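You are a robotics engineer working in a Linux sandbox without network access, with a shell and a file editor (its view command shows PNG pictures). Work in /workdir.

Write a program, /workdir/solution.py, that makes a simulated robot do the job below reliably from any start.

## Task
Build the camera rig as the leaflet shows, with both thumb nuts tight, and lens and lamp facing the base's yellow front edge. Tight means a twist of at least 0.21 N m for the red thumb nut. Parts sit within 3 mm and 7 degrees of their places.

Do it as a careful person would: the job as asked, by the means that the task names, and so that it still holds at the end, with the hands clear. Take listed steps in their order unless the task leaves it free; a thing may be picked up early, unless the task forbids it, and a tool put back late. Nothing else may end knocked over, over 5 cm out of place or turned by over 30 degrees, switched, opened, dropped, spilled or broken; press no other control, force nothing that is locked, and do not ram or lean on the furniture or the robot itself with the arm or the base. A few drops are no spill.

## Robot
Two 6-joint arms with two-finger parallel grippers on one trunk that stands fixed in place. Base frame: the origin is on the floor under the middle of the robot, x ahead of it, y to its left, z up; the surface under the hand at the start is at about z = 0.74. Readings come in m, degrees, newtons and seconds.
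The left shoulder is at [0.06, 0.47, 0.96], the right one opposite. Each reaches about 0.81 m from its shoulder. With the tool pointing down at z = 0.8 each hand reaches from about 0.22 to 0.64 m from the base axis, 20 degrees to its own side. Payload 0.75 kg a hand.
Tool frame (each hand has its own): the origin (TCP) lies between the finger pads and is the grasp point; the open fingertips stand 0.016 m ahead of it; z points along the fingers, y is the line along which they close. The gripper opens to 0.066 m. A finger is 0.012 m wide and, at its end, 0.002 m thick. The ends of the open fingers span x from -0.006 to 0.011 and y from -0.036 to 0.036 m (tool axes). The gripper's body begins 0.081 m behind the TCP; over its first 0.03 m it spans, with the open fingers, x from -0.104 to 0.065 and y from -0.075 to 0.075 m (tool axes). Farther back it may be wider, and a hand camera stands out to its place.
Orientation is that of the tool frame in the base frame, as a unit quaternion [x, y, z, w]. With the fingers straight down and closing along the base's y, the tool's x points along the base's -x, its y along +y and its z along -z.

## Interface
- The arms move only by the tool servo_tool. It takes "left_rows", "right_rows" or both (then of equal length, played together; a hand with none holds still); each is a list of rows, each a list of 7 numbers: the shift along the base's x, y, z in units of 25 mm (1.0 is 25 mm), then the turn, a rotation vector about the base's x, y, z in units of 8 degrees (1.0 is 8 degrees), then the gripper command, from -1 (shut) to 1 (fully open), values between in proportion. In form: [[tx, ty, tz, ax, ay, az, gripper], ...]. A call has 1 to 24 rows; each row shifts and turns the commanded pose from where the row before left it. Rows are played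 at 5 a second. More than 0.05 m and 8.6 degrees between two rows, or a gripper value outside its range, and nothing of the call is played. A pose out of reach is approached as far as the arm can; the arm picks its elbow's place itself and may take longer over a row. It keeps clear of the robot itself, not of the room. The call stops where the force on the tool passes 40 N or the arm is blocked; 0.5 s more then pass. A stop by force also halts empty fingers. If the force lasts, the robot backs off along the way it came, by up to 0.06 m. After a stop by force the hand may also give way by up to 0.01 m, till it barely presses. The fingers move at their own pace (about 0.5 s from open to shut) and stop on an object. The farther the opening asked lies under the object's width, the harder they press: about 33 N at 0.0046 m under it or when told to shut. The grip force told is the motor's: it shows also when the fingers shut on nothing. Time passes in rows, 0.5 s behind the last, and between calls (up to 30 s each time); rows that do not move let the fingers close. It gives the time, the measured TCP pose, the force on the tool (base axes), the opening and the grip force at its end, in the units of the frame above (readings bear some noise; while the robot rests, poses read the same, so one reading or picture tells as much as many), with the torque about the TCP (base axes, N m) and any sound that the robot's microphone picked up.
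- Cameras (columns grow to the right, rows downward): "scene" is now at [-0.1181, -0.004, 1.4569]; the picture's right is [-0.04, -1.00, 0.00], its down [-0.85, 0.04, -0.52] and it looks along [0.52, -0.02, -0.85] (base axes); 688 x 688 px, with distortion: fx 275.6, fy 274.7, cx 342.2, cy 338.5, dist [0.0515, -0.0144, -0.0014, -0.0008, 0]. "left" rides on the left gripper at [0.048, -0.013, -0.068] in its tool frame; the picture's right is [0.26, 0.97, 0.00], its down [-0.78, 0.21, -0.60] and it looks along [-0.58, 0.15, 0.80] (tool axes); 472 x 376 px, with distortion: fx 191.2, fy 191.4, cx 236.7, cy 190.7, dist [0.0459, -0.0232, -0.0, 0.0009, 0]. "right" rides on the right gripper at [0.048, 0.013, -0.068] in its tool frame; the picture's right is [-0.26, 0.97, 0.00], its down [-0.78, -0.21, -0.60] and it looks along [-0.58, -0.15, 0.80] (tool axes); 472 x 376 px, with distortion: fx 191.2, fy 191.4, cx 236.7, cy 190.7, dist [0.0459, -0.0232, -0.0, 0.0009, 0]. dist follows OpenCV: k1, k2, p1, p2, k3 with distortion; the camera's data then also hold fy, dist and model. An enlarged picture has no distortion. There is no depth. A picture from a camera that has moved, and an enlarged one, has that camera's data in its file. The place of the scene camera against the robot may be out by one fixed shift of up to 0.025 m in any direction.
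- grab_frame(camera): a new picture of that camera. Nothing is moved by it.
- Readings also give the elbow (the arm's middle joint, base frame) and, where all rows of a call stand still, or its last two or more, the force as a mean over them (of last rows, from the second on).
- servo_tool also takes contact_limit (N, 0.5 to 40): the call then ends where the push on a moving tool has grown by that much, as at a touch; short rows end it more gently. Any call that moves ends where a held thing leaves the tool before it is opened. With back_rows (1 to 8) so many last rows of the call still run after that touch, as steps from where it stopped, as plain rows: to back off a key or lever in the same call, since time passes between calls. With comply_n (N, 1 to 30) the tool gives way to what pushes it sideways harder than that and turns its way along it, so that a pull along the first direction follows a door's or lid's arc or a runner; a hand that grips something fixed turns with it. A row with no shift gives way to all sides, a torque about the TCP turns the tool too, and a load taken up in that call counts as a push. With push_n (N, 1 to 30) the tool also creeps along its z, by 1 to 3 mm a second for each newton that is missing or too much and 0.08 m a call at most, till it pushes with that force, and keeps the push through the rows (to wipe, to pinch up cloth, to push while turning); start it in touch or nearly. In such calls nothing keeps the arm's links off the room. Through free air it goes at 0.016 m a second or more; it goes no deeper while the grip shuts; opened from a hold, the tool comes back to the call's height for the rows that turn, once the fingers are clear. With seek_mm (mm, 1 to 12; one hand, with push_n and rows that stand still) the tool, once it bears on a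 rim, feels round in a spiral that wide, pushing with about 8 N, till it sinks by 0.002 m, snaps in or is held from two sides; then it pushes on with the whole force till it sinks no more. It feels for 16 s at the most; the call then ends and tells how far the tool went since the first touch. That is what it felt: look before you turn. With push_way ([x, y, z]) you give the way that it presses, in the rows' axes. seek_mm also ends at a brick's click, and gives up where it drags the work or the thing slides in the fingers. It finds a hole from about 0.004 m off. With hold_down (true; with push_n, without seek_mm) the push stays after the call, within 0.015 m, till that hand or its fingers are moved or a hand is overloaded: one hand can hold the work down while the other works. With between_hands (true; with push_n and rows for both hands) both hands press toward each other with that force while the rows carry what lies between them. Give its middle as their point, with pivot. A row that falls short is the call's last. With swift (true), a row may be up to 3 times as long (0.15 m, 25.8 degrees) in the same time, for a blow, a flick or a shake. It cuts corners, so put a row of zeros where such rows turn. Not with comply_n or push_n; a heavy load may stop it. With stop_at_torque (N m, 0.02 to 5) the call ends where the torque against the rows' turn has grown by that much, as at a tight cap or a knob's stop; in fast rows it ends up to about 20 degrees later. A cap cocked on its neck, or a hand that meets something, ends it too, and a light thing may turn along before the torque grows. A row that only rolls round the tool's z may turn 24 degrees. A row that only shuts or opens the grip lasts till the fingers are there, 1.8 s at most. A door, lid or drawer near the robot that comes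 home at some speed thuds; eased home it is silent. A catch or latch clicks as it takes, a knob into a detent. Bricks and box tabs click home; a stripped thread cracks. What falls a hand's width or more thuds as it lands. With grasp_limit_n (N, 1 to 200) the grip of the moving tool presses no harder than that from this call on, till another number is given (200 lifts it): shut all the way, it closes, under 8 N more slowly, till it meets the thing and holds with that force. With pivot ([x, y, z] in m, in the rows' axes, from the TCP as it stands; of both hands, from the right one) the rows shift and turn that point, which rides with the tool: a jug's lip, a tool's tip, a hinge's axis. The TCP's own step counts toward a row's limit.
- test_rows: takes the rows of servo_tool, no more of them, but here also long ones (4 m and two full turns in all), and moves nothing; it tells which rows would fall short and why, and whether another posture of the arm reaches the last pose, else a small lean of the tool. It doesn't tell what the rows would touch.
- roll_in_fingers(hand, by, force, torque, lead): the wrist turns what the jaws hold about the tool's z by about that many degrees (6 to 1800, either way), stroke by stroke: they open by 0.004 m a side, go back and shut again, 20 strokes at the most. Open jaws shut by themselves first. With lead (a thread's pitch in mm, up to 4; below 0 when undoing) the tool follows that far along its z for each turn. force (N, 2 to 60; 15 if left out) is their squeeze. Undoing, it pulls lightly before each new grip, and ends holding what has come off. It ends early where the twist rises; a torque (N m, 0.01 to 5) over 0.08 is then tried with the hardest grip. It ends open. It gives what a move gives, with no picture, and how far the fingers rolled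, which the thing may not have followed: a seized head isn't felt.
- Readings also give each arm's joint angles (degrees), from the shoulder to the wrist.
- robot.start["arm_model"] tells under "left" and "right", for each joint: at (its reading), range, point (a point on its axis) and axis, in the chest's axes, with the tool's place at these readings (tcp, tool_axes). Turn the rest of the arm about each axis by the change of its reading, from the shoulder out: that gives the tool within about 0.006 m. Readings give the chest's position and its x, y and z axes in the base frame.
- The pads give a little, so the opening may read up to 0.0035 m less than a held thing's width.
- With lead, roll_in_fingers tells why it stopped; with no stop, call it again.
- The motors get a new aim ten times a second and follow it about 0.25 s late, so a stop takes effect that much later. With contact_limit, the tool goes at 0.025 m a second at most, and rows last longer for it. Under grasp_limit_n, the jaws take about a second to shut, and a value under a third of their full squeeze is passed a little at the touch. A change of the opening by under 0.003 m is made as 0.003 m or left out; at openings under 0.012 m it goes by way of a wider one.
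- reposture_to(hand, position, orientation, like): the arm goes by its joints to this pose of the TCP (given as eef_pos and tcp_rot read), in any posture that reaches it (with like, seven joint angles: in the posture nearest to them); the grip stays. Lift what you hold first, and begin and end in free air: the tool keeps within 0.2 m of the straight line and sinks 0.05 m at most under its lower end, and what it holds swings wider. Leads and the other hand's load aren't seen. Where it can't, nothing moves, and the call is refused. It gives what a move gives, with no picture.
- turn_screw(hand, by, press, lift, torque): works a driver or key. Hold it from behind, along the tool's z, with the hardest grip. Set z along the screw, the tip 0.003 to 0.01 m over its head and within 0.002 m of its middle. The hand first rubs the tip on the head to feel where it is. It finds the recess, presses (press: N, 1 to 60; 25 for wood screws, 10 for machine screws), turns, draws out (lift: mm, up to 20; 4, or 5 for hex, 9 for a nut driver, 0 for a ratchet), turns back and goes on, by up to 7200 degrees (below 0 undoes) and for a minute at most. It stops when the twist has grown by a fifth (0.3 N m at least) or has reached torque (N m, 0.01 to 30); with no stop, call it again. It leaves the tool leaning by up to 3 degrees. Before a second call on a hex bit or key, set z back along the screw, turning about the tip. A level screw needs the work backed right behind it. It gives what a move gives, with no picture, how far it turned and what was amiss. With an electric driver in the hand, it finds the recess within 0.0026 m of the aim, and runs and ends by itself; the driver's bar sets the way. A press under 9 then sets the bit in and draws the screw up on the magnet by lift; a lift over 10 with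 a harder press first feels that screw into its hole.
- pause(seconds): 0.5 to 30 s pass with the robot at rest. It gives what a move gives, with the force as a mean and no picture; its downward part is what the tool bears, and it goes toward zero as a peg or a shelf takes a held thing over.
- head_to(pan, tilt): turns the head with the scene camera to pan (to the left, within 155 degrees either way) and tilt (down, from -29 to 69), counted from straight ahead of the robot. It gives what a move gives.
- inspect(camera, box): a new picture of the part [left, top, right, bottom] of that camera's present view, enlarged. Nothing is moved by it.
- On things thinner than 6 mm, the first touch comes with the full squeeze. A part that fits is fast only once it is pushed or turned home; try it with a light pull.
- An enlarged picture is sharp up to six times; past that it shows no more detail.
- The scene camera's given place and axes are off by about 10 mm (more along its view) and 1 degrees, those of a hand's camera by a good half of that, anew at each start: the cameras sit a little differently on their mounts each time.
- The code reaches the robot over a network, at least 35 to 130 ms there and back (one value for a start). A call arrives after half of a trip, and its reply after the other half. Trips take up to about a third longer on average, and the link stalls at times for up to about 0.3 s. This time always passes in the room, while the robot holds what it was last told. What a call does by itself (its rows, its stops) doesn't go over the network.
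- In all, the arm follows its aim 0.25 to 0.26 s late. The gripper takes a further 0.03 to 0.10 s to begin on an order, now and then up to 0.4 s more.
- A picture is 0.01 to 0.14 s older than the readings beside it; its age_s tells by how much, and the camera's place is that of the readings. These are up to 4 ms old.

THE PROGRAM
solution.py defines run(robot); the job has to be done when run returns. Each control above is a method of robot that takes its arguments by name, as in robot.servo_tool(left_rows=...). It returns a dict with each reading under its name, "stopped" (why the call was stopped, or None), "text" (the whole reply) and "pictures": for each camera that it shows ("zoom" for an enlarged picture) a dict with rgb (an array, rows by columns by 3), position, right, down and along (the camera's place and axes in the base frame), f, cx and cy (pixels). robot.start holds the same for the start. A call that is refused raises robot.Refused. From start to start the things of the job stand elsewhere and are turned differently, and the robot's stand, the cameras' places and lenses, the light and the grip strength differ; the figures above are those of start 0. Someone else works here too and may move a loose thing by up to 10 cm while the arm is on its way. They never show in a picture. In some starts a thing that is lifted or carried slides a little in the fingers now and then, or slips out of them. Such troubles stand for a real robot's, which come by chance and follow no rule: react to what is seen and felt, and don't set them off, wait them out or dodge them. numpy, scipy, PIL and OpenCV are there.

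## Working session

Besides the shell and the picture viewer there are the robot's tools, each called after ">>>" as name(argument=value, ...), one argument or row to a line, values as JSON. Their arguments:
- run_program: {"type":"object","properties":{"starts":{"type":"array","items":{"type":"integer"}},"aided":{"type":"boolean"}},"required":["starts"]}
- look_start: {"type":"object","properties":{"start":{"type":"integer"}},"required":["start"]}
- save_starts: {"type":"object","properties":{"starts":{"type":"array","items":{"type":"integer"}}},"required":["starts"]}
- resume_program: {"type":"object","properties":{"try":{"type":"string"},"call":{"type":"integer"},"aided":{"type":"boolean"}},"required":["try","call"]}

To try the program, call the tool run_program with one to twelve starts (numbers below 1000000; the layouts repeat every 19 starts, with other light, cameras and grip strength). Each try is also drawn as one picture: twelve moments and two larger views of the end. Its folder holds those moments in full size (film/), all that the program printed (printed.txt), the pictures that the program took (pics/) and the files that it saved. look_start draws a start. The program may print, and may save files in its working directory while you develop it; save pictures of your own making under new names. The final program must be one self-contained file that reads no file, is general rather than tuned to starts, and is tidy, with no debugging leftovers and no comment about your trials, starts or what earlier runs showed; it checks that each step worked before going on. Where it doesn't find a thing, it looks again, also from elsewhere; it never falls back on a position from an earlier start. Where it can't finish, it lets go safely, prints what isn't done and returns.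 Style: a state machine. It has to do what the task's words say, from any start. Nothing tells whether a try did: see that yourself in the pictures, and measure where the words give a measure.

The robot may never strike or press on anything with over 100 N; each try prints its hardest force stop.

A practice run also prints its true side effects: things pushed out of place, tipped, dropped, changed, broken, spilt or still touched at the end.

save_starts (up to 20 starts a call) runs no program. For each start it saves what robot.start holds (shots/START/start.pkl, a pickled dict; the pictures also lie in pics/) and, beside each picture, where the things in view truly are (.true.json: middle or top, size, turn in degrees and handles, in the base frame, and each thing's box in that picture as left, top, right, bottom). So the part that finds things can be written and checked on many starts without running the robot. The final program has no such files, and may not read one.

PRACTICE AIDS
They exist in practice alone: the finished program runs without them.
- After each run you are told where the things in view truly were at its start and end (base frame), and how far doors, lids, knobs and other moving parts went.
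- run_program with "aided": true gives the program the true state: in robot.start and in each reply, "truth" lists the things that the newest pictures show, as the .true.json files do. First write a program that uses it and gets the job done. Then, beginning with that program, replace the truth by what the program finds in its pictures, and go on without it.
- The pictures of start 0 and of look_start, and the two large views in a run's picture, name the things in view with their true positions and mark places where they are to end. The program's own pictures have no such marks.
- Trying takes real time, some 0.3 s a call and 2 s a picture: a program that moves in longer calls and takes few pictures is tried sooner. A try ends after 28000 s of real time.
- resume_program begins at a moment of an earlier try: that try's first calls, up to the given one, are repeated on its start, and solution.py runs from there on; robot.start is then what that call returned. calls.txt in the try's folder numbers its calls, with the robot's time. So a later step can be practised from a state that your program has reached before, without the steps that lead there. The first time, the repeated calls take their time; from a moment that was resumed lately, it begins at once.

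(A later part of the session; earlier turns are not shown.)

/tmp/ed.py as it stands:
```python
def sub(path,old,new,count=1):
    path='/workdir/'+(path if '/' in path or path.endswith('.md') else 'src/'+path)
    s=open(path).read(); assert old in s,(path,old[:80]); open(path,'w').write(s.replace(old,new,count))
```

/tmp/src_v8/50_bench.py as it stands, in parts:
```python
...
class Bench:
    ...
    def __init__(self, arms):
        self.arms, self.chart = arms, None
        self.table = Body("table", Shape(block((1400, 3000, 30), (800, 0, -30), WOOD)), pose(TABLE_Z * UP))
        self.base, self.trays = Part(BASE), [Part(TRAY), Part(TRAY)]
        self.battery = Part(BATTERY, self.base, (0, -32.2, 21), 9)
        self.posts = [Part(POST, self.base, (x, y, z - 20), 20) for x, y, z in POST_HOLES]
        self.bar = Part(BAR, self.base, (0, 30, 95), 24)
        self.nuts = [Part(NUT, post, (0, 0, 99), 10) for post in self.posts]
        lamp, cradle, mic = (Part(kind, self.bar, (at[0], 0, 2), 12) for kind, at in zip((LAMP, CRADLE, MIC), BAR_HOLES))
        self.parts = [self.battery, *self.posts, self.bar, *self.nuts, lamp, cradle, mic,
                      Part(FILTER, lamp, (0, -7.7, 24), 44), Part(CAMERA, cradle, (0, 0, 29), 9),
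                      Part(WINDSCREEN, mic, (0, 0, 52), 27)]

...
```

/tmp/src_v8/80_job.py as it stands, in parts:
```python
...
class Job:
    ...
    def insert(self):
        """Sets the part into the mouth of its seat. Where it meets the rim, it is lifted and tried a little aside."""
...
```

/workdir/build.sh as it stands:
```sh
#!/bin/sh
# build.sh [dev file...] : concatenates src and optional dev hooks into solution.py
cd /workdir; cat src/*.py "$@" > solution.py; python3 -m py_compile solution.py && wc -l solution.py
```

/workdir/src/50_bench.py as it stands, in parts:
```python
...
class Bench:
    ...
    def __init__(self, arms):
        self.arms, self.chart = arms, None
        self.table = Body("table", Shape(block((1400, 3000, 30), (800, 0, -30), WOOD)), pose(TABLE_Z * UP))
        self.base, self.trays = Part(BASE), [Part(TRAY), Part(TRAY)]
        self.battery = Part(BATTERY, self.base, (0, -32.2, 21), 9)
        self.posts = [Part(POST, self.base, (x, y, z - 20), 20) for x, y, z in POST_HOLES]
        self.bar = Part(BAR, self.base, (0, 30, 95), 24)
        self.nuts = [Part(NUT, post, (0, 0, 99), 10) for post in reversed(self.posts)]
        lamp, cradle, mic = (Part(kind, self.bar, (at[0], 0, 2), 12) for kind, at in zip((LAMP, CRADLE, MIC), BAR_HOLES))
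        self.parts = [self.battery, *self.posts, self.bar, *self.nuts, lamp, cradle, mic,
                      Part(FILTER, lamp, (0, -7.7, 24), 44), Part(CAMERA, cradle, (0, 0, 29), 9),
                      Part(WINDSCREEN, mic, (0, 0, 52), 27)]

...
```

```bash
cd /workdir && cat src/70_plan.py
```

```text
# ---------------------------------------------------------------- planning

HOVER, GRAZE = 0.045, 0.004
PLATFORM = Body("platform", Shape(block((700, 1400, 200), (-172, 0, 650), BLACK)))


def backed(hand, way):
    return shifted(hand, -way * hand[..., :3, 2])


@functools.cache
def hand_skin(opening):
    """Points on the hand, and the room that each is to keep."""
    fingers = [np.r_[end.skin(8 * MM), root.skin(18 * MM)] + [0, side * opening / 2, 0] for side, (end, root) in FINGERS.items()]
    points = np.concatenate(fingers + [PALM.skin(24 * MM), Shape(block((30, 46, 30), (51, 0, -93), BLACK)).skin(16 * MM)])
    return points, np.minimum(1 * MM + 0.06 * (15.5 * MM - points[:, 2]), 15 * MM)


Grasps = collections.namedtuple("Grasps", "holds widths openings costs")


def makeshift_grips(kind):
    """Grips all over a part, wherever two of its faces lie opposite each other."""
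    shape, depths, taken = kind.shape, np.arange(-135, 135, 0.4) * MM, []
    ticks = np.linspace(shape.low + 4 * MM, shape.high - 4 * MM, 5).T
    for axis in range(3):
        along, patch = np.eye(3)[axis], 2.5 * MM * np.delete(np.r_[np.eye(3), -np.eye(3)], [axis, axis + 3], axis=0)
        for point in itertools.product(*(row if k != axis else [0] for k, row in enumerate(ticks))):
            lines = point + np.r_[[[0, 0, 0]], patch][:, None] + np.outer(depths, along)
            inside = shape.distance(lines.reshape(-1, 3)).reshape(5, -1) < 0
            faces = depths[[inside.argmax(axis=1), -1 - inside[:, ::-1].argmax(axis=1)]]
            width, middle = faces[1, 0] - faces[0, 0] + 0.4 * MM, point + faces[:, 0].mean() * along
            new = all(norm(middle - at) > 5 * MM or abs(way @ along) < 0.99 for at, way in taken)
            if new and inside.any(axis=1).all() and np.ptp(faces, axis=1).max() < MM and 3 * MM < width < WIDEST - 3 * MM:
                taken += [(carry(twin, middle), twin[:3, :3] @ along) for twin in kind.twins]
                yield axis, width / MM, middle / MM, 1 + norm(middle - shape.centre) / 0.04


@functools.cache
def grasps_of(kind, makeshift=False):
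    """All the ways to hold a kind of part: its pose in the hand, the width, the opening beforehand and a cost."""
    rows, grips = [], kind.grips + list(makeshift_grips(kind) if makeshift else [])
    for (axis, width, point, cost), side, step in itertools.product(grips, (-1, 1), range(24)):
        closing, along = side * np.eye(3)[axis], rot_about(axis, step * 15 * DEG)[:, axis - 1]
        R = np.c_[np.cross(closing, along), closing, along]
        hand = pose(np.array(point) * MM - R @ PAD, R)
        for gap in (7, 3.5) if width < 56 else (5,):
            opening = min((width + 2 * gap) * MM, WIDEST)
            (points, room), shut = hand_skin(opening), hand_skin(width * MM)[0]
            if kind.shape.distance(carry(hand, shut)).min() > -0.8 * MM and all(
                    (kind.shape.distance(carry(backed(hand, way), points)) > 0.6 * room).all() for way in (0, 0.015, 0.03)):
                rows.append((inv(hand), width * MM, opening, cost + 0.1 * (7 - gap)))
    return Grasps(*map(np.array, zip(*rows)))


class Move:
    """One pick and set-down: the arm, the part's pose in its hand, and the spot that it goes to (None is its seat).

    Out of a tight corner the part is lifted by less than HOVER, and then drawn back along the fingers.
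    """

    def __init__(self, part, arm, grasps, index, twin=0, goal_twin=0, spot=None, cost=0):
        self.part, self.arm, self.spot, self.cost, self.lift = part, arm, spot, cost, HOVER
        self.hold = grasps.holds[index] @ inv(part.kind.twins[goal_twin])
        self.twin = part.kind.twins[twin] @ inv(part.kind.twins[goal_twin])
        self.width, self.opening = grasps.widths[index], grasps.openings[index]

    @property
    def grip(self):
        return self.part.pose @ inv(self.hold)

    @property
    def goal(self):
        return self.part.home if self.spot is None else self.spot

    @property
    def foot(self):
        """Where the held part's origin is in the hand."""
        return self.part.local[:3, 3]

    @property
    def height(self):
        return self.part.pose[2, 3] - self.goal[2, 3]

    @property
    def slip(self):
        """How far the pads are from where they were meant to hold the part, in the part's axes."""
        return carry(inv(self.part.local), PAD) - carry(inv(self.hold), PAD)

    def secure(self):
        """Whether more than the very fingertips hold the part."""
        pads = PAD + np.outer((-1, 1), (0, self.width / 2 - 1.5 * MM, 0))
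        return norm(self.slip) < 4 * MM or self.part.shape.distance(carry(inv(self.part.local), pads)).max() < 0.3 * MM

    def over_goal(self, height):
        """The hand's pose that has the held part so high over its goal."""
        return shifted(self.goal, height * UP) @ inv(self.part.local)


def cheapest(moves):
    return min(moves, key=lambda move: move.cost, default=None)


class Planner:
    """Chooses grasps, resting places and ways that keep the arm in reach and off everything."""

    def __init__(self, bench):
        self.bench, self.spurned = bench, []

    def clearance(self, points, room, but=()):
        """For each set of points, by how much the nearest of them keeps more than its room."""
        bench, flat = self.bench, points.reshape(-1, 3)
        far = np.minimum(flat[:, 2] - TABLE_Z, np.maximum(bench.chart.at(bench.chart.from_tall, flat), flat[:, 2] - TABLE_Z - 0.28))
        for thing in bench.things + [PLATFORM]:
            if thing not in but:
                local = carry(inv(thing.pose), flat)
                near = np.flatnonzero(np.all(np.abs(local - thing.shape.centre) < thing.shape.high - thing.shape.centre + 0.035, axis=1))
                if len(near):
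                    far[near] = np.minimum(far[near], thing.shape.distance(local[near]))
        return np.minimum((far.reshape(points.shape[:-1]) - room).min(axis=-1), 0.02)

    def arm_clearance(self, arm, q, opening, but=()):
        points, room = hand_skin(opening)
        T = arm.pose_at(q)
        wrist, fore = T[:, :3, 3] - WRIST * T[:, :3, 2], (rot_z(q[:, 0]) @ rot_y(q[:, 1] + q[:, 2]))[..., 2]
        forearm = wrist[:, None] - fore[:, None] * np.linspace(0, FOREARM, 10)[:, None]
        points = np.concatenate([points @ np.swapaxes(T[:, :3, :3], 1, 2) + T[:, None, :3, 3], forearm], axis=1)
        return self.clearance(points, np.r_[room, np.full(10, 0.034)], but)

    def posture_costs(self, arm, hands, lift):
        """What it costs to have the hand in these poses and a bit above them: leaning, bad sight, stretched joints, past trouble."""
        q = arm.joints_for(np.array([hands, shifted(hands, lift * UP), backed(hands, HOVER)]))
        spare = leeway(q).min(axis=0)
        lean = np.arccos(np.clip(-hands[..., 2, 2], -1, 1))
        costs = (lean / (55 * DEG)) ** 2 + 1.5 * np.maximum(hands[..., 2, 0], 0) + ramp(spare, 25 * DEG, 0) ** 2
        for T in self.spurned:
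            costs = costs + (norm(hands[..., :3, 3] - T[:3, 3]) < 0.07) * ramp((hands[..., :3, :3] * T[:3, :3]).sum(axis=(-1, -2)), 2, 3)
        return np.where((spare > 0) & (lean < 100 * DEG) & (np.abs(q - q[0]).max(axis=(0, -1)) < 30 * DEG), costs, np.inf)

    def site_costs(self, arm, part, grasps, T, lift, wanted=True, graze=0.0):
        """For each grasp, the least cost of having the part at T, and the twin of the part that gives it."""
        hands = T @ part.kind.twins @ inv(grasps.holds)[:, None]
        costs = np.where(np.reshape(wanted, (-1, 1)), self.posture_costs(arm, hands, lift), np.inf)
        if part.kind.round:
            costs[costs > np.sort(costs, axis=1)[:, 7:8]] = np.inf
        for opening in np.unique(grasps.openings):
            which = np.isfinite(costs) & (grasps.openings == opening)[:, None]
            for height, way in ((0, 0), (lift, 0), (0, HOVER / 2), (0, HOVER)):
                if which.any():
                    clear = self.arm_clearance(arm, arm.joints_for(backed(shifted(hands[which], height * UP), way)), opening, [part])
                    costs[which] += np.where(clear > -graze, 0.3 * ramp(clear, 4 * MM, 0) + 500 * np.maximum(-clear, 0), np.inf)
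                    which &= np.isfinite(costs)
        return costs.min(axis=1), costs.argmin(axis=1)

    def seat_costs(self, arm, part, grasps):
        """As site_costs, for the seat. A nut has to lie on the axis about which the hand rolls."""
        on_axis = (grasps.holds[:, 2, 2] < -0.995) & (norm(grasps.holds[:, :2, 3]) < 2.5 * MM)
        return self.site_costs(arm, part, grasps, part.home, part.depth + 0.012, on_axis | (part.kind is not NUT))

    @staticmethod
    def _best(part, arm, grasps, start, end, spot):
        total = grasps.costs + start[0] + end[0]
        index = total.argmin()
        return Move(part, arm, grasps, index, start[1][index], end[1][index], spot, total[index])

    def move_for(self, part):
        """The next move for a part: straight to its seat, or else to a place from which it gets there more easily."""
        if self.clearance(carry(part.pose, part.kind.skin)[None] + HOVER * UP, 0, [part]) > -2 * MM:
            for makeshift in (False, True):
                best = self._plan(part, grasps_of(part.kind, makeshift), not makeshift)
                if best.cost < (8 if makeshift else np.inf):
                    return best
        return self.rescue(part)

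    def _plan(self, part, grasps, may_halt):
        arms = list(self.bench.arms.values())
        picks = {arm: self.site_costs(arm, part, grasps, part.pose, HOVER) for arm in arms}
        places = {arm: self.seat_costs(arm, part, grasps) for arm in arms}
        if all(np.isinf(costs).all() for costs, _ in places.values()):
            raise Lost(f"the seat of the {part.name} is out of reach")
        best = cheapest(self._best(part, arm, grasps, picks[arm], places[arm], None) for arm in arms)
        least = best.cost
        if not may_halt or all(np.isinf(costs).all() for costs, _ in picks.values()):
            return best
        for count, point in enumerate(self.free_spots(part, min(arms, key=lambda arm: norm(part.centre - arm.shoulder)))):
            if least < 4 + count:
                break
            for spot, cost in self._halts(part, point):
                there = {arm: self.site_costs(arm, part, grasps, spot, HOVER, np.isfinite(picks[arm][0]) | np.isfinite(places[arm][0]))
                         for arm in arms}
                first = cheapest(self._best(part, arm, grasps, picks[arm], there[arm], spot) for arm in arms)
                second = cheapest(self._best(part, arm, grasps, there[arm], places[arm], None) for arm in arms)
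                gain = part.remoteness(part.pose) - part.remoteness(spot)
                cost += 2.5 + first.cost + min(second.cost, 60 - gain if gain > 2 else np.inf)
                if cost < least:
                    best, least = first, cost
        return best

    def rescue(self, part):
        """A move for a part in a tight corner: any grip will do that gets it out to a free place."""
        grasps, lift, moves = grasps_of(part.kind, makeshift=True), 8 * MM + self.bench.sunk(part, part.pose), []
        skin = carry(part.pose, part.kind.skin[::2]) + lift * UP
        for arm in self.bench.arms.values():
            costs, twins = self.site_costs(arm, part, grasps, part.pose, lift, graze=GRAZE)
            few = np.argsort(costs + grasps.costs)[:60]
            ways = (part.pose @ part.kind.twins[twins[few]] @ inv(grasps.holds[few]))[:, None, :3, 2]
            for way in (HOVER / 2, HOVER):
                costs[few] += 500 * np.maximum(-self.clearance(skin - way * ways, 0, [part]), 0)
            if np.isfinite(costs).any():
                moves += self._moves_aside(part, arm, Grasps(*(column[few] for column in grasps)), costs[few], twins[few])
        best = cheapest(moves)
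        if best is None or not np.isfinite(best.cost):
            raise Lost(f"no way to take the {part.name} to its place")
        best.lift = lift
        return best

    def move_at_seat(self, part):
        """A grasp on a part that is in its seat."""
        grasps, part.seat = grasps_of(part.kind), pose(part.seat[:3, 3], part.spin)
        ends = {arm: self.seat_costs(arm, part, grasps) for arm in self.bench.arms.values()}
        best = cheapest(self._best(part, arm, grasps, end, end, None) for arm, end in ends.items())
        if not np.isfinite(best.cost):
            raise Lost(f"no way to the {part.name}")
        return best

    def move_on(self, move, to_seat):
        """A new move for a part that is in the hand: to its seat if that is wanted and can be done, else to a free place."""
        part, arm = move.part, move.arm
        grasps = Grasps(*(np.array([value]) for value in (part.local, move.width, move.opening, 0)))
        best = self._best(part, arm, grasps, (0, [0]), self.seat_costs(arm, part, grasps), None)
        if not to_seat or best.cost > 5:
            best = cheapest(self._moves_aside(part, arm, grasps, np.zeros(1), [0]))
        if best is None or not np.isfinite(best.cost):
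            raise Lost(f"no place to set the {part.name} down")
        return best

    def _moves_aside(self, part, arm, grasps, costs, twins):
        """Moves to free places. At need the part is set down there leaning: so that it topples onto a broad side, or as it does now."""
        up, moves = part.pose[2, :3], []
        broad = [T[2, :3] for rest, _, steady in part.kind.rests if steady > 40 * DEG for T in rest @ part.kind.twins]
        leaning = [(unit(up + other), 4) for other in broad if abs(up @ other) < 0.3][:2] + [(up, 10)]
        stances = [(part.kind.stance(way), 2 * np.pi, cost) for way, cost in leaning]
        for count, point in enumerate(self.free_spots(part, arm)):
            if count >= (6 if part.kind is NUT else 3) and any(np.isfinite(move.cost) for move in moves):
                break
            for spot, cost in self._halts(part, point, stances):
                cost += 5 * sum(angle_between((T @ part.kind.twins)[:, 2, :3], spot[2, :3]).min() < 10 * DEG for T in part.halts)
                there = self.site_costs(arm, part, grasps, spot, HOVER, np.isfinite(costs), GRAZE)
                moves.append(self._best(part, arm, grasps, (costs + cost, twins), there, spot))
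        return moves

    def free_spots(self, part, arm):
        """Roomy places on the table, a tray or the base: by turns one that is handy for both arms, and one for this arm.

        A nut is handed over on the bar, since the bar keeps the hands from the places round it.
        """
        bench, size = self.bench, min(part.shape.radius, 0.06)
        if part.kind is NUT and bench.bar.seated:
            yield from carry(bench.bar.pose, np.array([(x, 0, 14) for x in (-28, 28, -92, 92)]) * MM)
        grid = np.mgrid[0.22:0.58:0.01, -0.6:0.42:0.01, 1:2].reshape(3, -1).T
        grid[:, 2] = np.array([level_of(floor) for floor in bench.floors])[bench.floor_under(grid)]
        disc = np.concatenate([circle(2 * share * size + 0.004, 12) for share in (0.3, 0.7, 1)]) @ np.eye(2, 3)
        points = grid[:, None] + disc
        level = np.abs(self.clearance(points.reshape(-1, 1, 3) + MM * UP, MM, [part])).reshape(len(grid), -1).max(axis=1) < 0.6 * MM
        grid = grid[level & (self.clearance(points + 0.01 * UP, 4 * MM, [part]) > 0) & (bench.chart.free(grid) > size + 0.03)]
        around = np.concatenate([circle(2 * size + more, 16) for more in (0.03, 0.07, 0.11)]) @ np.eye(2, 3)
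        crowded = np.mean(self.clearance((grid[:, None] + 0.022 * UP + around)[:, :, None], 0, [part]) < 8 * MM, axis=1)
        far = {each: norm(grid[:, :2] - each.shoulder[:2] - each.error[6:8]) for each in bench.arms.values()}
        costs = np.array([np.maximum(*far.values()), np.abs(far[arm] - 0.4)]) + 0.15 * crowded
        for turn in (0, 1, 0, 0, 1, 0, 0, 0):
            if np.isfinite(costs).any():
                point = grid[costs[turn].argmin()]
                costs[:, norm(grid - point) < 0.05] = np.inf
                yield point

    def _halts(self, part, point, more=()):
        """Poses in which the part may be laid down at a point, each with a cost."""
        stances = [(rest, repeat, 0.25 / steady) for rest, repeat, steady in part.kind.rests if steady > 6.8 * DEG]
        for rest, repeat, cost in stances + list(more):
            for yaw in np.arange(0, repeat - 0.01, 30 * DEG):
                T = pose(point, rot_z(yaw)) @ rest
                if self.clearance(carry(T, part.kind.skin)[None] + 0.01 * UP, 0.005, [part]) > 0:
                    yield T, cost

    def route(self, arm, goal):
        """Joint angles that lead to the goal, over whatever stands between; at need the hand leaves and arrives along its fingers."""
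        ends, tried = np.array([arm.hand.pose, goal]), []
        arches = (0, 0), (0.02, 0), (0.05, 0), (0.09, 0.03), (0.14, 0.06), (0.2, 0.1), (0.27, 0.15)
        for back, (rise, draw) in itertools.product((0, 0.05), arches):
            out = backed(ends, back)
            over = shifted(out, draw * unit((arm.shoulder - out[:, :3, 3]) * [1, 1, 0]))
            over[:, 2, 3] = np.maximum(out[:, 2, 3], out[:, 2, 3].min() + rise)
            between = np.clip(arm.joints_for(np.r_[out[:1], over, out[1:]] if back else over), JOINT_LOW, JOINT_HIGH)
            way = np.vstack([arm.q, between, arm.joints_for(goal)])
            q = np.concatenate([np.linspace(a, b, int(np.abs(b - a).max() / (1.5 * DEG)) + 2) for a, b in zip(way, way[1:])])
            T = arm.pose_at(q)
            clear = self.arm_clearance(arm, q, arm.opening, [arm.held])
            if arm.held:
                load = T @ arm.held.local
                points = arm.held.kind.skin[::2] @ np.swapaxes(load[:, :3, :3], 1, 2) + load[:, None, :3, 3]
                clear = np.minimum(clear, self.clearance(points, 3 * MM, [arm.held]))
            gone = norm(T[:, None, :3, 3] - ends[:, :3, 3]) + 0.05 * np.abs(q[:, None] - way[[0, -1]]).max(axis=-1)
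            wanted = np.minimum((np.minimum(clear[[0, -1]], 0.004) - MM + 0.25 * gone).min(axis=1), 0.015)
            tried.append(((clear - wanted).min(), way[1:]))
            if tried[-1][0] >= 0:
                break
        return max(tried, key=lambda route: route[0])[1]


class Haul:
    """Plans the straight pulls that bring the heavy base within reach. Here a place of the base is (x, y, yaw)."""

    CORNER, CELL, SIZE = np.array([0.2, -0.35, 0]), np.array([0.01, 0.01, 5 * DEG]), (50, 70, 72)
    GONE = 0.01 * np.arange(24)

    def __init__(self, planner):
        self.planner, self.bench = planner, planner.bench
        self.shoulders = np.array([arm.shoulder[:2] + arm.error[6:8] for arm in self.bench.arms.values()])
        T = self.poses(self.CORNER + np.moveaxis(np.indices(self.SIZE), 0, -1) * self.CELL)
        self.room = np.tile(self._room(T[:, :, :36]), 2)
        self.costs = ndimage.gaussian_filter(self.hardship(T), 0.7, mode=("nearest", "nearest", "wrap"))

    @staticmethod
    def poses(places):
        return pose(places * [1, 1, 0] + TABLE_Z * UP, rot_z(places[..., 2]))

    def _room(self, T):
        """How far the base's rim stays from other things and from the table's edge."""
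        chart, corners = self.bench.chart, np.c_[rectangle(*2 * BASE.shape.high[:2]), np.zeros(4)]
        cells = chart.points(TABLE_Z + 0.012)
        free = (self.planner.clearance(cells[:, :, None], 0, [self.bench.base]) > 2 * MM) & (chart.from_edge > 0)
        rim = np.linspace(corners, np.roll(corners, 1, axis=0), 10, endpoint=False).reshape(-1, 3)
        return chart.at(chart.distances(free), T[..., None, :3, 3] + rim @ np.swapaxes(T[..., :3, :3], -1, -2)).min(axis=-1)

    def _at(self, table, places):
        cells = np.moveaxis(np.round((places - self.CORNER) / self.CELL).astype(int), -1, 0)
        return table.ravel()[np.ravel_multi_index(cells, self.SIZE, mode=("clip", "clip", "wrap"))]

    def hardship(self, T):
        """How hard the rest of the job is with the base in these poses. The nuts need an upright hand."""
        total = 0
        for part in self.bench.parts:
            seat = T @ part.seat_on(self.bench.base)
            away = seat[..., None, :2, 3] - self.shoulders
            own = away[..., norm(part.centre[:2] - self.shoulders).argmin(), :]
            total = total + (np.maximum(norm(own) - 0.52, 0) / 0.14) ** 2
            if part.kind is BAR:
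                total = total + 6 * ramp(norm(own) - 0.1 * dot(unit(own), seat[..., :2, 0]) ** 2, 0.54, 0.575)
            if part.kind is NUT:
                total = total + 1.5 * ramp(norm(own), 0.55, 0.57) + (np.maximum(norm(away).min(axis=-1) - 0.545, 0) / 0.008) ** 2
        return total

    def _pulls(self, places, point):
        """From each place, in each direction: the places on the way when this point of the base is pulled, and each arm's costs.

        The base swings about the fingers as a trailer does; pushed, it swerves. The arm's aim leads
        the hand sideways, and has to stay off the robot's platform.
        """
        ways = rot_z(np.arange(24) * 15 * DEG)[:, :, 0]
        turns = [np.zeros(len(ways))]
        for step in np.diff(self.GONE):
            turns.append(turns[-1] + step * np.cross(rot_z(turns[-1]) @ point, ways)[:, 2] / (point @ point + 0.085 ** 2))
        turns = np.transpose(turns)
        onward = np.swapaxes(rot_z(places[:, 2]), 1, 2)[:, None]
        pulled = point + self.GONE[:, None] * ways[:, None]
        paths = places[:, None, None] + (pulled - rot_z(turns) @ point + turns[..., None] * UP) @ onward
        room = self._at(self.room, paths)
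        scrape = np.where(room < np.minimum(room[..., :1] - 4 * MM, 4 * MM), np.inf, 0.15 * ramp(room, 0.016, 0))
        costs = 0.8 + (2 + 5 * ramp(-ways @ unit(point), 0, 1)[:, None]) * self.GONE + turns ** 2 + np.cumsum(scrape, axis=-1)
        held = (places[:, None, None] + pulled @ onward)[..., :2]
        away = held - self.shoulders[:, None, None, None]
        across = unit(away)[..., ::-1] * [-1, 1]
        nearest = held[..., 0] + np.minimum(0.05 * dot((ways[:, None] @ onward)[..., :2], across) * across[..., 0], 0)
        return paths, costs + np.maximum.accumulate(4 * ramp(norm(away), 0.56, 0.66) + 20 * ramp(nearest, 0.25, 0.23), axis=-1)

    def _outlook(self, places, points, hindrances):
        """The least that the job may cost from each place, with one more pull or without."""
        least = self._at(self.costs, places)
        for point, hindrance in zip(points, hindrances):
            paths, costs = self._pulls(places, point)
            least = np.minimum(least, ((costs + 1.1 * self._at(self.costs, paths)).min(axis=(2, 3)) + 1 + hindrance).min(axis=0))
        return least

    def plan(self):
        """A grip on the base and the poses through which to pull it; None where it is best left as it is.

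        What hinders a grip now is taken to hinder it still after a short pull.
        """
        planner, base, grasps, arms = self.planner, self.bench.base, grasps_of(BASE), list(self.bench.arms.values())
        held = (inv(grasps.holds) @ np.r_[PAD, 1])[:, :3].round(4) * [1, 1, 0]
        points, place = np.unique(held, axis=0), np.r_[base.pose[:2, 3], np.arctan2(base.pose[1, 0], base.pose[0, 0])]
        starts = np.array([grasps.costs + planner.site_costs(arm, base, grasps, base.pose, 0)[0] for arm in arms])
        starts = np.where(np.all(held == points[:, None], axis=-1)[:, None], starts, np.inf)
        best, least = (None, None), self.hardship(base.pose)
        for point, start in zip(points, starts):
            paths, costs = self._pulls(place[None], point)
            paths, costs = paths[0], costs[:, 0] + 0.5 * start.min(axis=1)[:, None, None]
            T, outlook = self.poses(paths), np.full(paths.shape[:2], np.inf)
            ends = (costs.min(axis=0) < least) & (self.GONE > 0.015) & (np.arange(len(self.GONE)) % 2 == 0)
            still = ramp(norm((paths[ends] - place) * [1, 1, 0.1]), 0.12, 0.04)
            outlook[ends] = self._outlook(paths[ends], points, np.minimum(0.5 * starts.min(axis=2), 10)[..., None] * still)
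            for arm, index, cost in zip(arms, start.argmin(axis=1), costs):
                strain = np.maximum.accumulate(planner.posture_costs(arm, T @ inv(grasps.holds[index]), 0), axis=1)
                total = cost + outlook + 0.3 * strain
                way, length = np.unravel_index(total.argmin(), total.shape)
                if total[way, length] < least:
                    best, least = (Move(base, arm, grasps, index), T[way, :length + 1]), total[way, length]
        return best
```

```bash
cd /workdir
python3 - <<'E'
import sys; sys.path.insert(0,'/tmp')
from ed import sub
sub('50_bench.py',"for post in self.posts]\n        lamp","for post in reversed(self.posts)]\n        lamp")
E
grep -n "self.nuts" src/*.py; ./build.sh && timeout 560 dev/sim.sh
```

```text
src/50_bench.py:149:        self.nuts = [Part(NUT, post, (0, 0, 99), 10) for post in reversed(self.posts)]
src/50_bench.py:151:        self.parts = [self.battery, *self.posts, self.bar, *self.nuts, lamp, cradle, mic,
2469 solution.py
0 431,-21,161 L65>375,8,147 c6.3 | bat:r0.1(0>0)via33,0,77 c6.0 | nut:l0.5(14>15)via38,-3,84 lam:l0.9(15^>25)via31,-14,74 mic:r0.2(15>15)via42,-60,75 mic:r2.5(30^>60) fil:l1.9(44>45)  85s
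1 458,-84,-15 R72>395,-109,-28 R70>334,-55,-11 c3.5 | nut:l0.2(0>0)via31,-2,84  31s
2 514,-8,-93 R160>356,-5,-93 L53>310,47,-100 c1.4 | cra:r2.2(28>28)via41,-28,76 cra:r2.2(61>0) mic:r2.2(30^>60)  39s
3 543,16,-161 L77>481,-9,-131 L69>413,14,-115 L60>354,-25,-98 c2.9 | nut:l0.2(0>0)via38,0,84 cra:r3.3(48>48)via47,-47,74 mic:r2.3(30^>60)  34s
4 504,3,-175 L140>366,52,-129 c1.6 | cra:r2.3(61>0)via47,-55,74  38s
5 439,-69,-2 R95>347,-35,-48 c3.6 | nut:l0.3(0>0)via35,0,84  30s
6 448,-89,-106 R90>371,-105,-102 R66>327,-48,-49 c3.6 | nut:l0.3(0>0)via33,0,84 cra:r6.0(40^>90)  42s
7 512,-39,-97 R160>353,-15,-98 c3.6 | nut:l0.6(14>15)via37,-4,84 cra:r2.2(28>28)via43,-56,74 cra:r2.3(61>0)  38s
8 461,-7,-71 R106>340,-17,-103 c2.7 | nut:l0.2(0>0)via37,0,84 cra:r1.9(15>43)via46,-52,74 cra:r2.2(61>0) mic:r3.3(0>90)  38s
9 430,-41,-118 L100>336,8,-121 c2.3 |  31s
10 456,-150,-12 R98>369,-96,-20 R14>356,-94,-26 c3.9 | nut:l0.4(14>15)via34,-5,84  29s
11 459,33,163 L112>360,97,-149 c1.6 | bat:r1.7(30>30) cra:r5.2(28>90) mic:r3.0(0>90)  35s
12 482,1,-96 R139>344,-11,-96 R97>301,85,-92 c1.1 | cra:r4.4(54>54)via43,-52,74 mic:r2.6(15^>75)  42s
13 458,-56,-140 R121>356,-112,-103 R136>303,24,-89 c2.1 | cra:r2.3(61>0)  28s
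14 455,-148,-91 R110>381,-81,-56 R32>343,-62,-42 c3.3 | nut:l0.2(0>0)via34,-2,84 cra:r2.0(28>28)via44,-28,74 cra:r2.8(61>0)  45s
15 514,-13,135 L112>391,-41,169 L116>332,65,-174 c1.7 | bat:r0.2(14>14)via29,3,77 c0.9 |  40s
16 512,-77,-80 R160>347,-95,-78 R115>295,18,-92 c2.0 | nut:l0.2(0>0)via32,-1,84 cra:r2.8(31>31)via41,-31,76 cra:r2.2(61>0)  50s
17 434,-116,-66 R158>303,-44,-75 c3.0 | nut:l0.2(0>0)via32,0,84 mic:r2.4(15^>75)  28s
18 573,-91,-16 R140>430,-126,-42 R60>371,-83,-58 L39>364,-41,-57 c3.6 | nut:l0.2(0>0)via37,0,84 cra:r3.3(61>0) mic:r2.3(30^>60)  30s
```

```bash
cd /workdir && awk '/pick nut/{f=1} f{print} /pick lamp/{if(f)exit}' runs/032_start102/out.txt | cut -c1-130 | grep -vE "recapture|slide \[" | head -150
```

```text
[394 #283] pick nut left w26 c0.2 0>0
  L58 ag0.67 h1.3/0.3 s0.60 f0.51 d1.1/0.4 E[-3 1 1] t0
  L59 ag0.67 h0.1/0.1 s0.60 f0.51 d0.5/0.4 E[-3 1 1] t0
  L60 ag0.69 h0.2/0.2 s0.64 f0.54 d0.3/0.2 E[-3 1 1] t0
  L61 ag0.73 h0.2/0.1 s0.70 f0.59 d0.2/0.3 E[-3 1 1] t0
   grip 25.4 32N
  L62 ag0.70 h0.1/0.1 s0.67 f0.56 d0.8/0.6 E[-2 2 1] t1
[415 #297] carry 
  L63 ag0.72 h0.4/0.1 s0.68 f0.55 d0.4/0.6 off[3.0 1.4 29.9]/0.5 E[-1 1 1] t0
[426 #302] insert 
  L64 ag0.73 h0.4/0.1 s0.64 f0.46 d0.0/0.2 off[0.7 -3.0 18.1]/1.5 E[-2 1 1] t2
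   settle3 [0.2 -0.1 0.6]/1.0
   dip 14.5 went[-2.5 1.0 -8.3] F[-4 4 6] off[-1.6 -0.2 9.1]
[434 #310] start_thread 
  L65 ag0.71 h0.4/0.2 s0.59 f0.51 d0.9/1.8 off[-0.7 -0.3 7.0]/1.4 E[-2 1 0] t1
[443 #315] screw 
  L66 ag0.68 h0.3/0.2 s0.71 f0.65 d1.0/1.7 off[-0.1 -0.4 7.7]/0.3 E[-1 0 1] t0
   settle2 [-0.7 -0.6 0.2]/0.4
   grip 25.6 32N
   roll 164.5 T0.09 w25.4
[470 #326] screw 
  L67 ag0.67 h0.4/0.1 s0.69 f0.64 d0.3/0.4 off[-0.2 -0.2 6.9]/0.6 E[-2 1 1] t0
   grip 25.6 32N
   roll 164.4 T0.04 w25.4
[495 #335] screw 
  L68 ag0.69 h0.1/0.2 s0.72 f0.66 d0.6/0.4 off[-0.3 0.3 6.1]/0.5 E[-2 0 1] t0
   settle4 [-0.6 -0.6 0.8]/0.2
   grip 25.4 32N
   roll 165.0 T0.04 w25.4
[523 #348] screw 
  L69 ag0.70 h0.5/0.2 s0.72 f0.66 d0.7/1.3 off[-0.5 0.8 5.5]/0.9 E[-1 0 2] t0
   settle3 [0.2 -0.6 0.2]/0.3
   grip 25.4 32N
   roll 164.8 T0.08 w25.4
[550 #360] screw 
  L70 ag0.68 h0.2/0.2 s0.70 f0.66 d0.4/1.0 off[-0.3 0.4 4.3]/0.7 E[-1 0 3] t0
   settle3 [0.5 0.2 0.0]/0.2
   grip 25.4 32N
   roll 164.7 T0.11 w25.4
[576 #372] screw 
  L71 ag0.69 h0.4/0.1 s0.71 f0.67 d1.7/0.9 off[0.5 -1.0 2.7]/0.3 E[-1 0 2] t0
   settle1 [-0.6 -0.5 0.1]/0.5
   grip 25.4 32N
   !! servo_tool stopped in row 14 (left hand): the torque grew by the amount asked; the commanded pose is now the measured one []
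[602 #382] tighten 
   roll 136.8 T0.10 w25.4
   roll 138.1 T0.09 w25.4
   roll 138.7 T0.39 w25.4
[609 #388] verify 
  L72 ag0.70 h0.7/0.0 s0.67 f0.63 d1.7/1.4 off[0.1 0.0 0.4]/0.3 E[-1 1 1] t0
[609 #391] choose 
[609 #391] pick nut left w26 c0.4 14>15 via [35 -1 85]
  L73 ag0.68 h1.1/0.1 s0.71 f0.62 d0.8/0.8 E[-4 1 1] t0
  L74 ag0.70 h0.3/0.0 s0.71 f0.61 d0.2/0.4 E[-4 1 1] t0
  L75 ag0.68 h0.3/0.0 s0.69 f0.59 d0.2/0.2 E[-4 1 1] t0
  L76 ag0.65 h0.2/0.1 s0.63 f0.55 d0.2/0.3 E[-4 1 0] t0
   settle2 [0.2 -0.7 -0.1]/0.1
   grip 25.4 32N
  L77 ag0.67 h0.2/0.1 s0.67 f0.55 d0.4/0.6 E[-4 0 1] t0
[633 #407] carry 
  L78 ag0.74 h1.2/0.2 s0.70 f0.63 d0.3/0.7 off[10.1 32.6 28.4]/1.1 E[0 0 1] t1
[643 #412] lay_down 
  L79 ag0.73 h0.1/0.1 s0.65 f0.60 d0.1/0.2 off[9.1 33.6 7.2]/0.9 E[0 0 0] t1
   settle3 [-0.6 0.2 0.5]/0.3
   settle3 [-0.6 -0.1 -0.8]/0.3
   dip 11.1 went[-0.8 0.2 -7.2] F[-4 6 4]
  L80 ag0.75 h0.5/0.0 s0.69 f0.63 d1.6/0.5 off[10.5 33.7 1.2]/0.6 E[1 1 2] t0
[660 #428] choose 
[660 #428] pick nut right w26 c0.0 0>0
  L81 ag0.69 h0.8/0.2 s0.61 f0.58 d0.4/0.7 off[10.0 33.7 1.1]/0.1 E[1 1 1] t0
  L82 ag0.68 h0.4/0.1 s0.63 f0.58 d0.1/0.1 off[9.9 33.1 1.0]/0.1 E[1 1 1] t0
   settle2 [-0.5 0.2 -0.7]/0.3
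  L83 ag0.69 h0.2/0.1 s0.73 f0.68 d0.2/0.3 off[10.1 33.2 0.8]/0.4 E[0 0 1] t0
   settle5 [-0.2 0.9 -0.2]/0.2
   grip 25.4 32N
  L84 ag0.69 h0.4/0.2 s0.68 f0.60 d0.4/0.4 off[8.4 32.3 47.7]/0.4 E[-0 0 1] t0
[692 #452] carry 
  L85 ag0.72 h0.9/0.3 s0.71 f0.65 d2.3/1.9 off[-3.7 0.6 27.3]/2.6 E[-0 1 1] t2
[699 #457] insert 
  L86 ag0.72 h0.2/0.0 s0.70 f0.67 d0.3/0.4 off[0.9 3.7 18.4]/1.4 E[0 0 1] t1
   settle2 [0.4 -0.1 1.2]/0.4
   dip 14.2 went[-0.6 -1.8 -9.0] F[-1 -3 4] off[0.1 -0.1 8.3]
[706 #464] start_thread 
  L87 ag0.74 h0.4/0.3 s0.65 f0.58 d0.7/2.3 off[-0.7 -0.2 7.6]/0.5 E[0 -0 1] t1
[716 #469] screw 
  L88 ag0.70 h0.2/0.2 s0.71 f0.66 d0.6/0.4 off[-0.2 -0.1 7.8]/0.1 E[1 0 1] t0
   settle1 [-0.5 -0.3 -0.1]/0.4
   grip 25.4 32N
   roll 164.8 T0.12 w25.4
[742 #479] screw 
  L89 ag0.70 h0.3/0.2 s0.73 f0.68 d0.7/1.1 off[-0.9 -0.2 6.8]/0.6 E[0 0 1] t0
   settle5 [-0.2 1.3 0.0]/0.3
   grip 25.4 32N
   roll 164.5 T0.13 w25.4
[773 #493] screw 
  L90 ag0.71 h0.4/0.2 s0.73 f0.69 d0.4/0.6 off[-1.2 -0.3 6.0]/0.6 E[-0 -1 1] t0
   settle4 [-0.2 -0.5 0.7]/0.1
   grip 25.4 32N
   roll 164.7 T0.13 w25.4
[801 #506] screw 
  L91 ag0.69 h0.3/0.1 s0.71 f0.65 d1.2/0.8 off[-0.1 0.3 4.7]/0.6 E[1 -1 1] t1
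   settle4 [0.1 0.7 0.7]/0.1
   grip 25.4 32N
   roll 164.9 T0.09 w25.4
[831 #519] screw 
  L92 ag0.63 h0.4/0.3 s0.52 f0.43 d0.7/1.8 off[0.4 0.0 3.9]/0.6 E[1 -0 1] t1
  L93 ag0.67 h0.2/0.1 s0.65 f0.62 d0.1/0.8 off[0.0 -0.2 3.3]/0.3 E[0 -1 1] t1
   settle1 [-0.5 0.4 -0.7]/0.5
   grip 25.6 32N
   roll 164.4 T0.09 w25.6
[859 #529] screw 
  L94 ag0.70 h0.5/0.1 s0.74 f0.67 d0.6/0.9 off[0.5 0.1 2.1]/0.6 E[2 -0 2] t1
   settle3 [0.5 0.2 -0.5]/0.1
   grip 25.4 32N
   !! servo_tool stopped in row 12 (right hand): the torque grew by the amount asked; the commanded pose is now the measured one [
[885 #541] tighten 
   roll 129.1 T0.38 w25.4
   roll 129.2 T0.33 w25.4
   roll 129.5 T0.40 w25.4
[893 #547] verify 
  L95 ag0.73 h0.6/0.4 s0.66 f0.65 d0.8/2.5 off[-0.2 -0.1 1.5]/1.1 E[-0 -0 -0] t1
[893 #550] choose 
[893 #550] pick lamp left w16 c0.0 0>1
```

```bash
cd /workdir && rm -rf runs/02[0-8]_start*/ck runs/030_start*/ck && ./build.sh dev/h_log.py && ls dev/resume.txt; df -h . | tail -1
```

```text
2646 solution.py
/dev/vda        252G   23G   59G  28% /
ls: cannot access 'dev/resume.txt': No such file or directory
```

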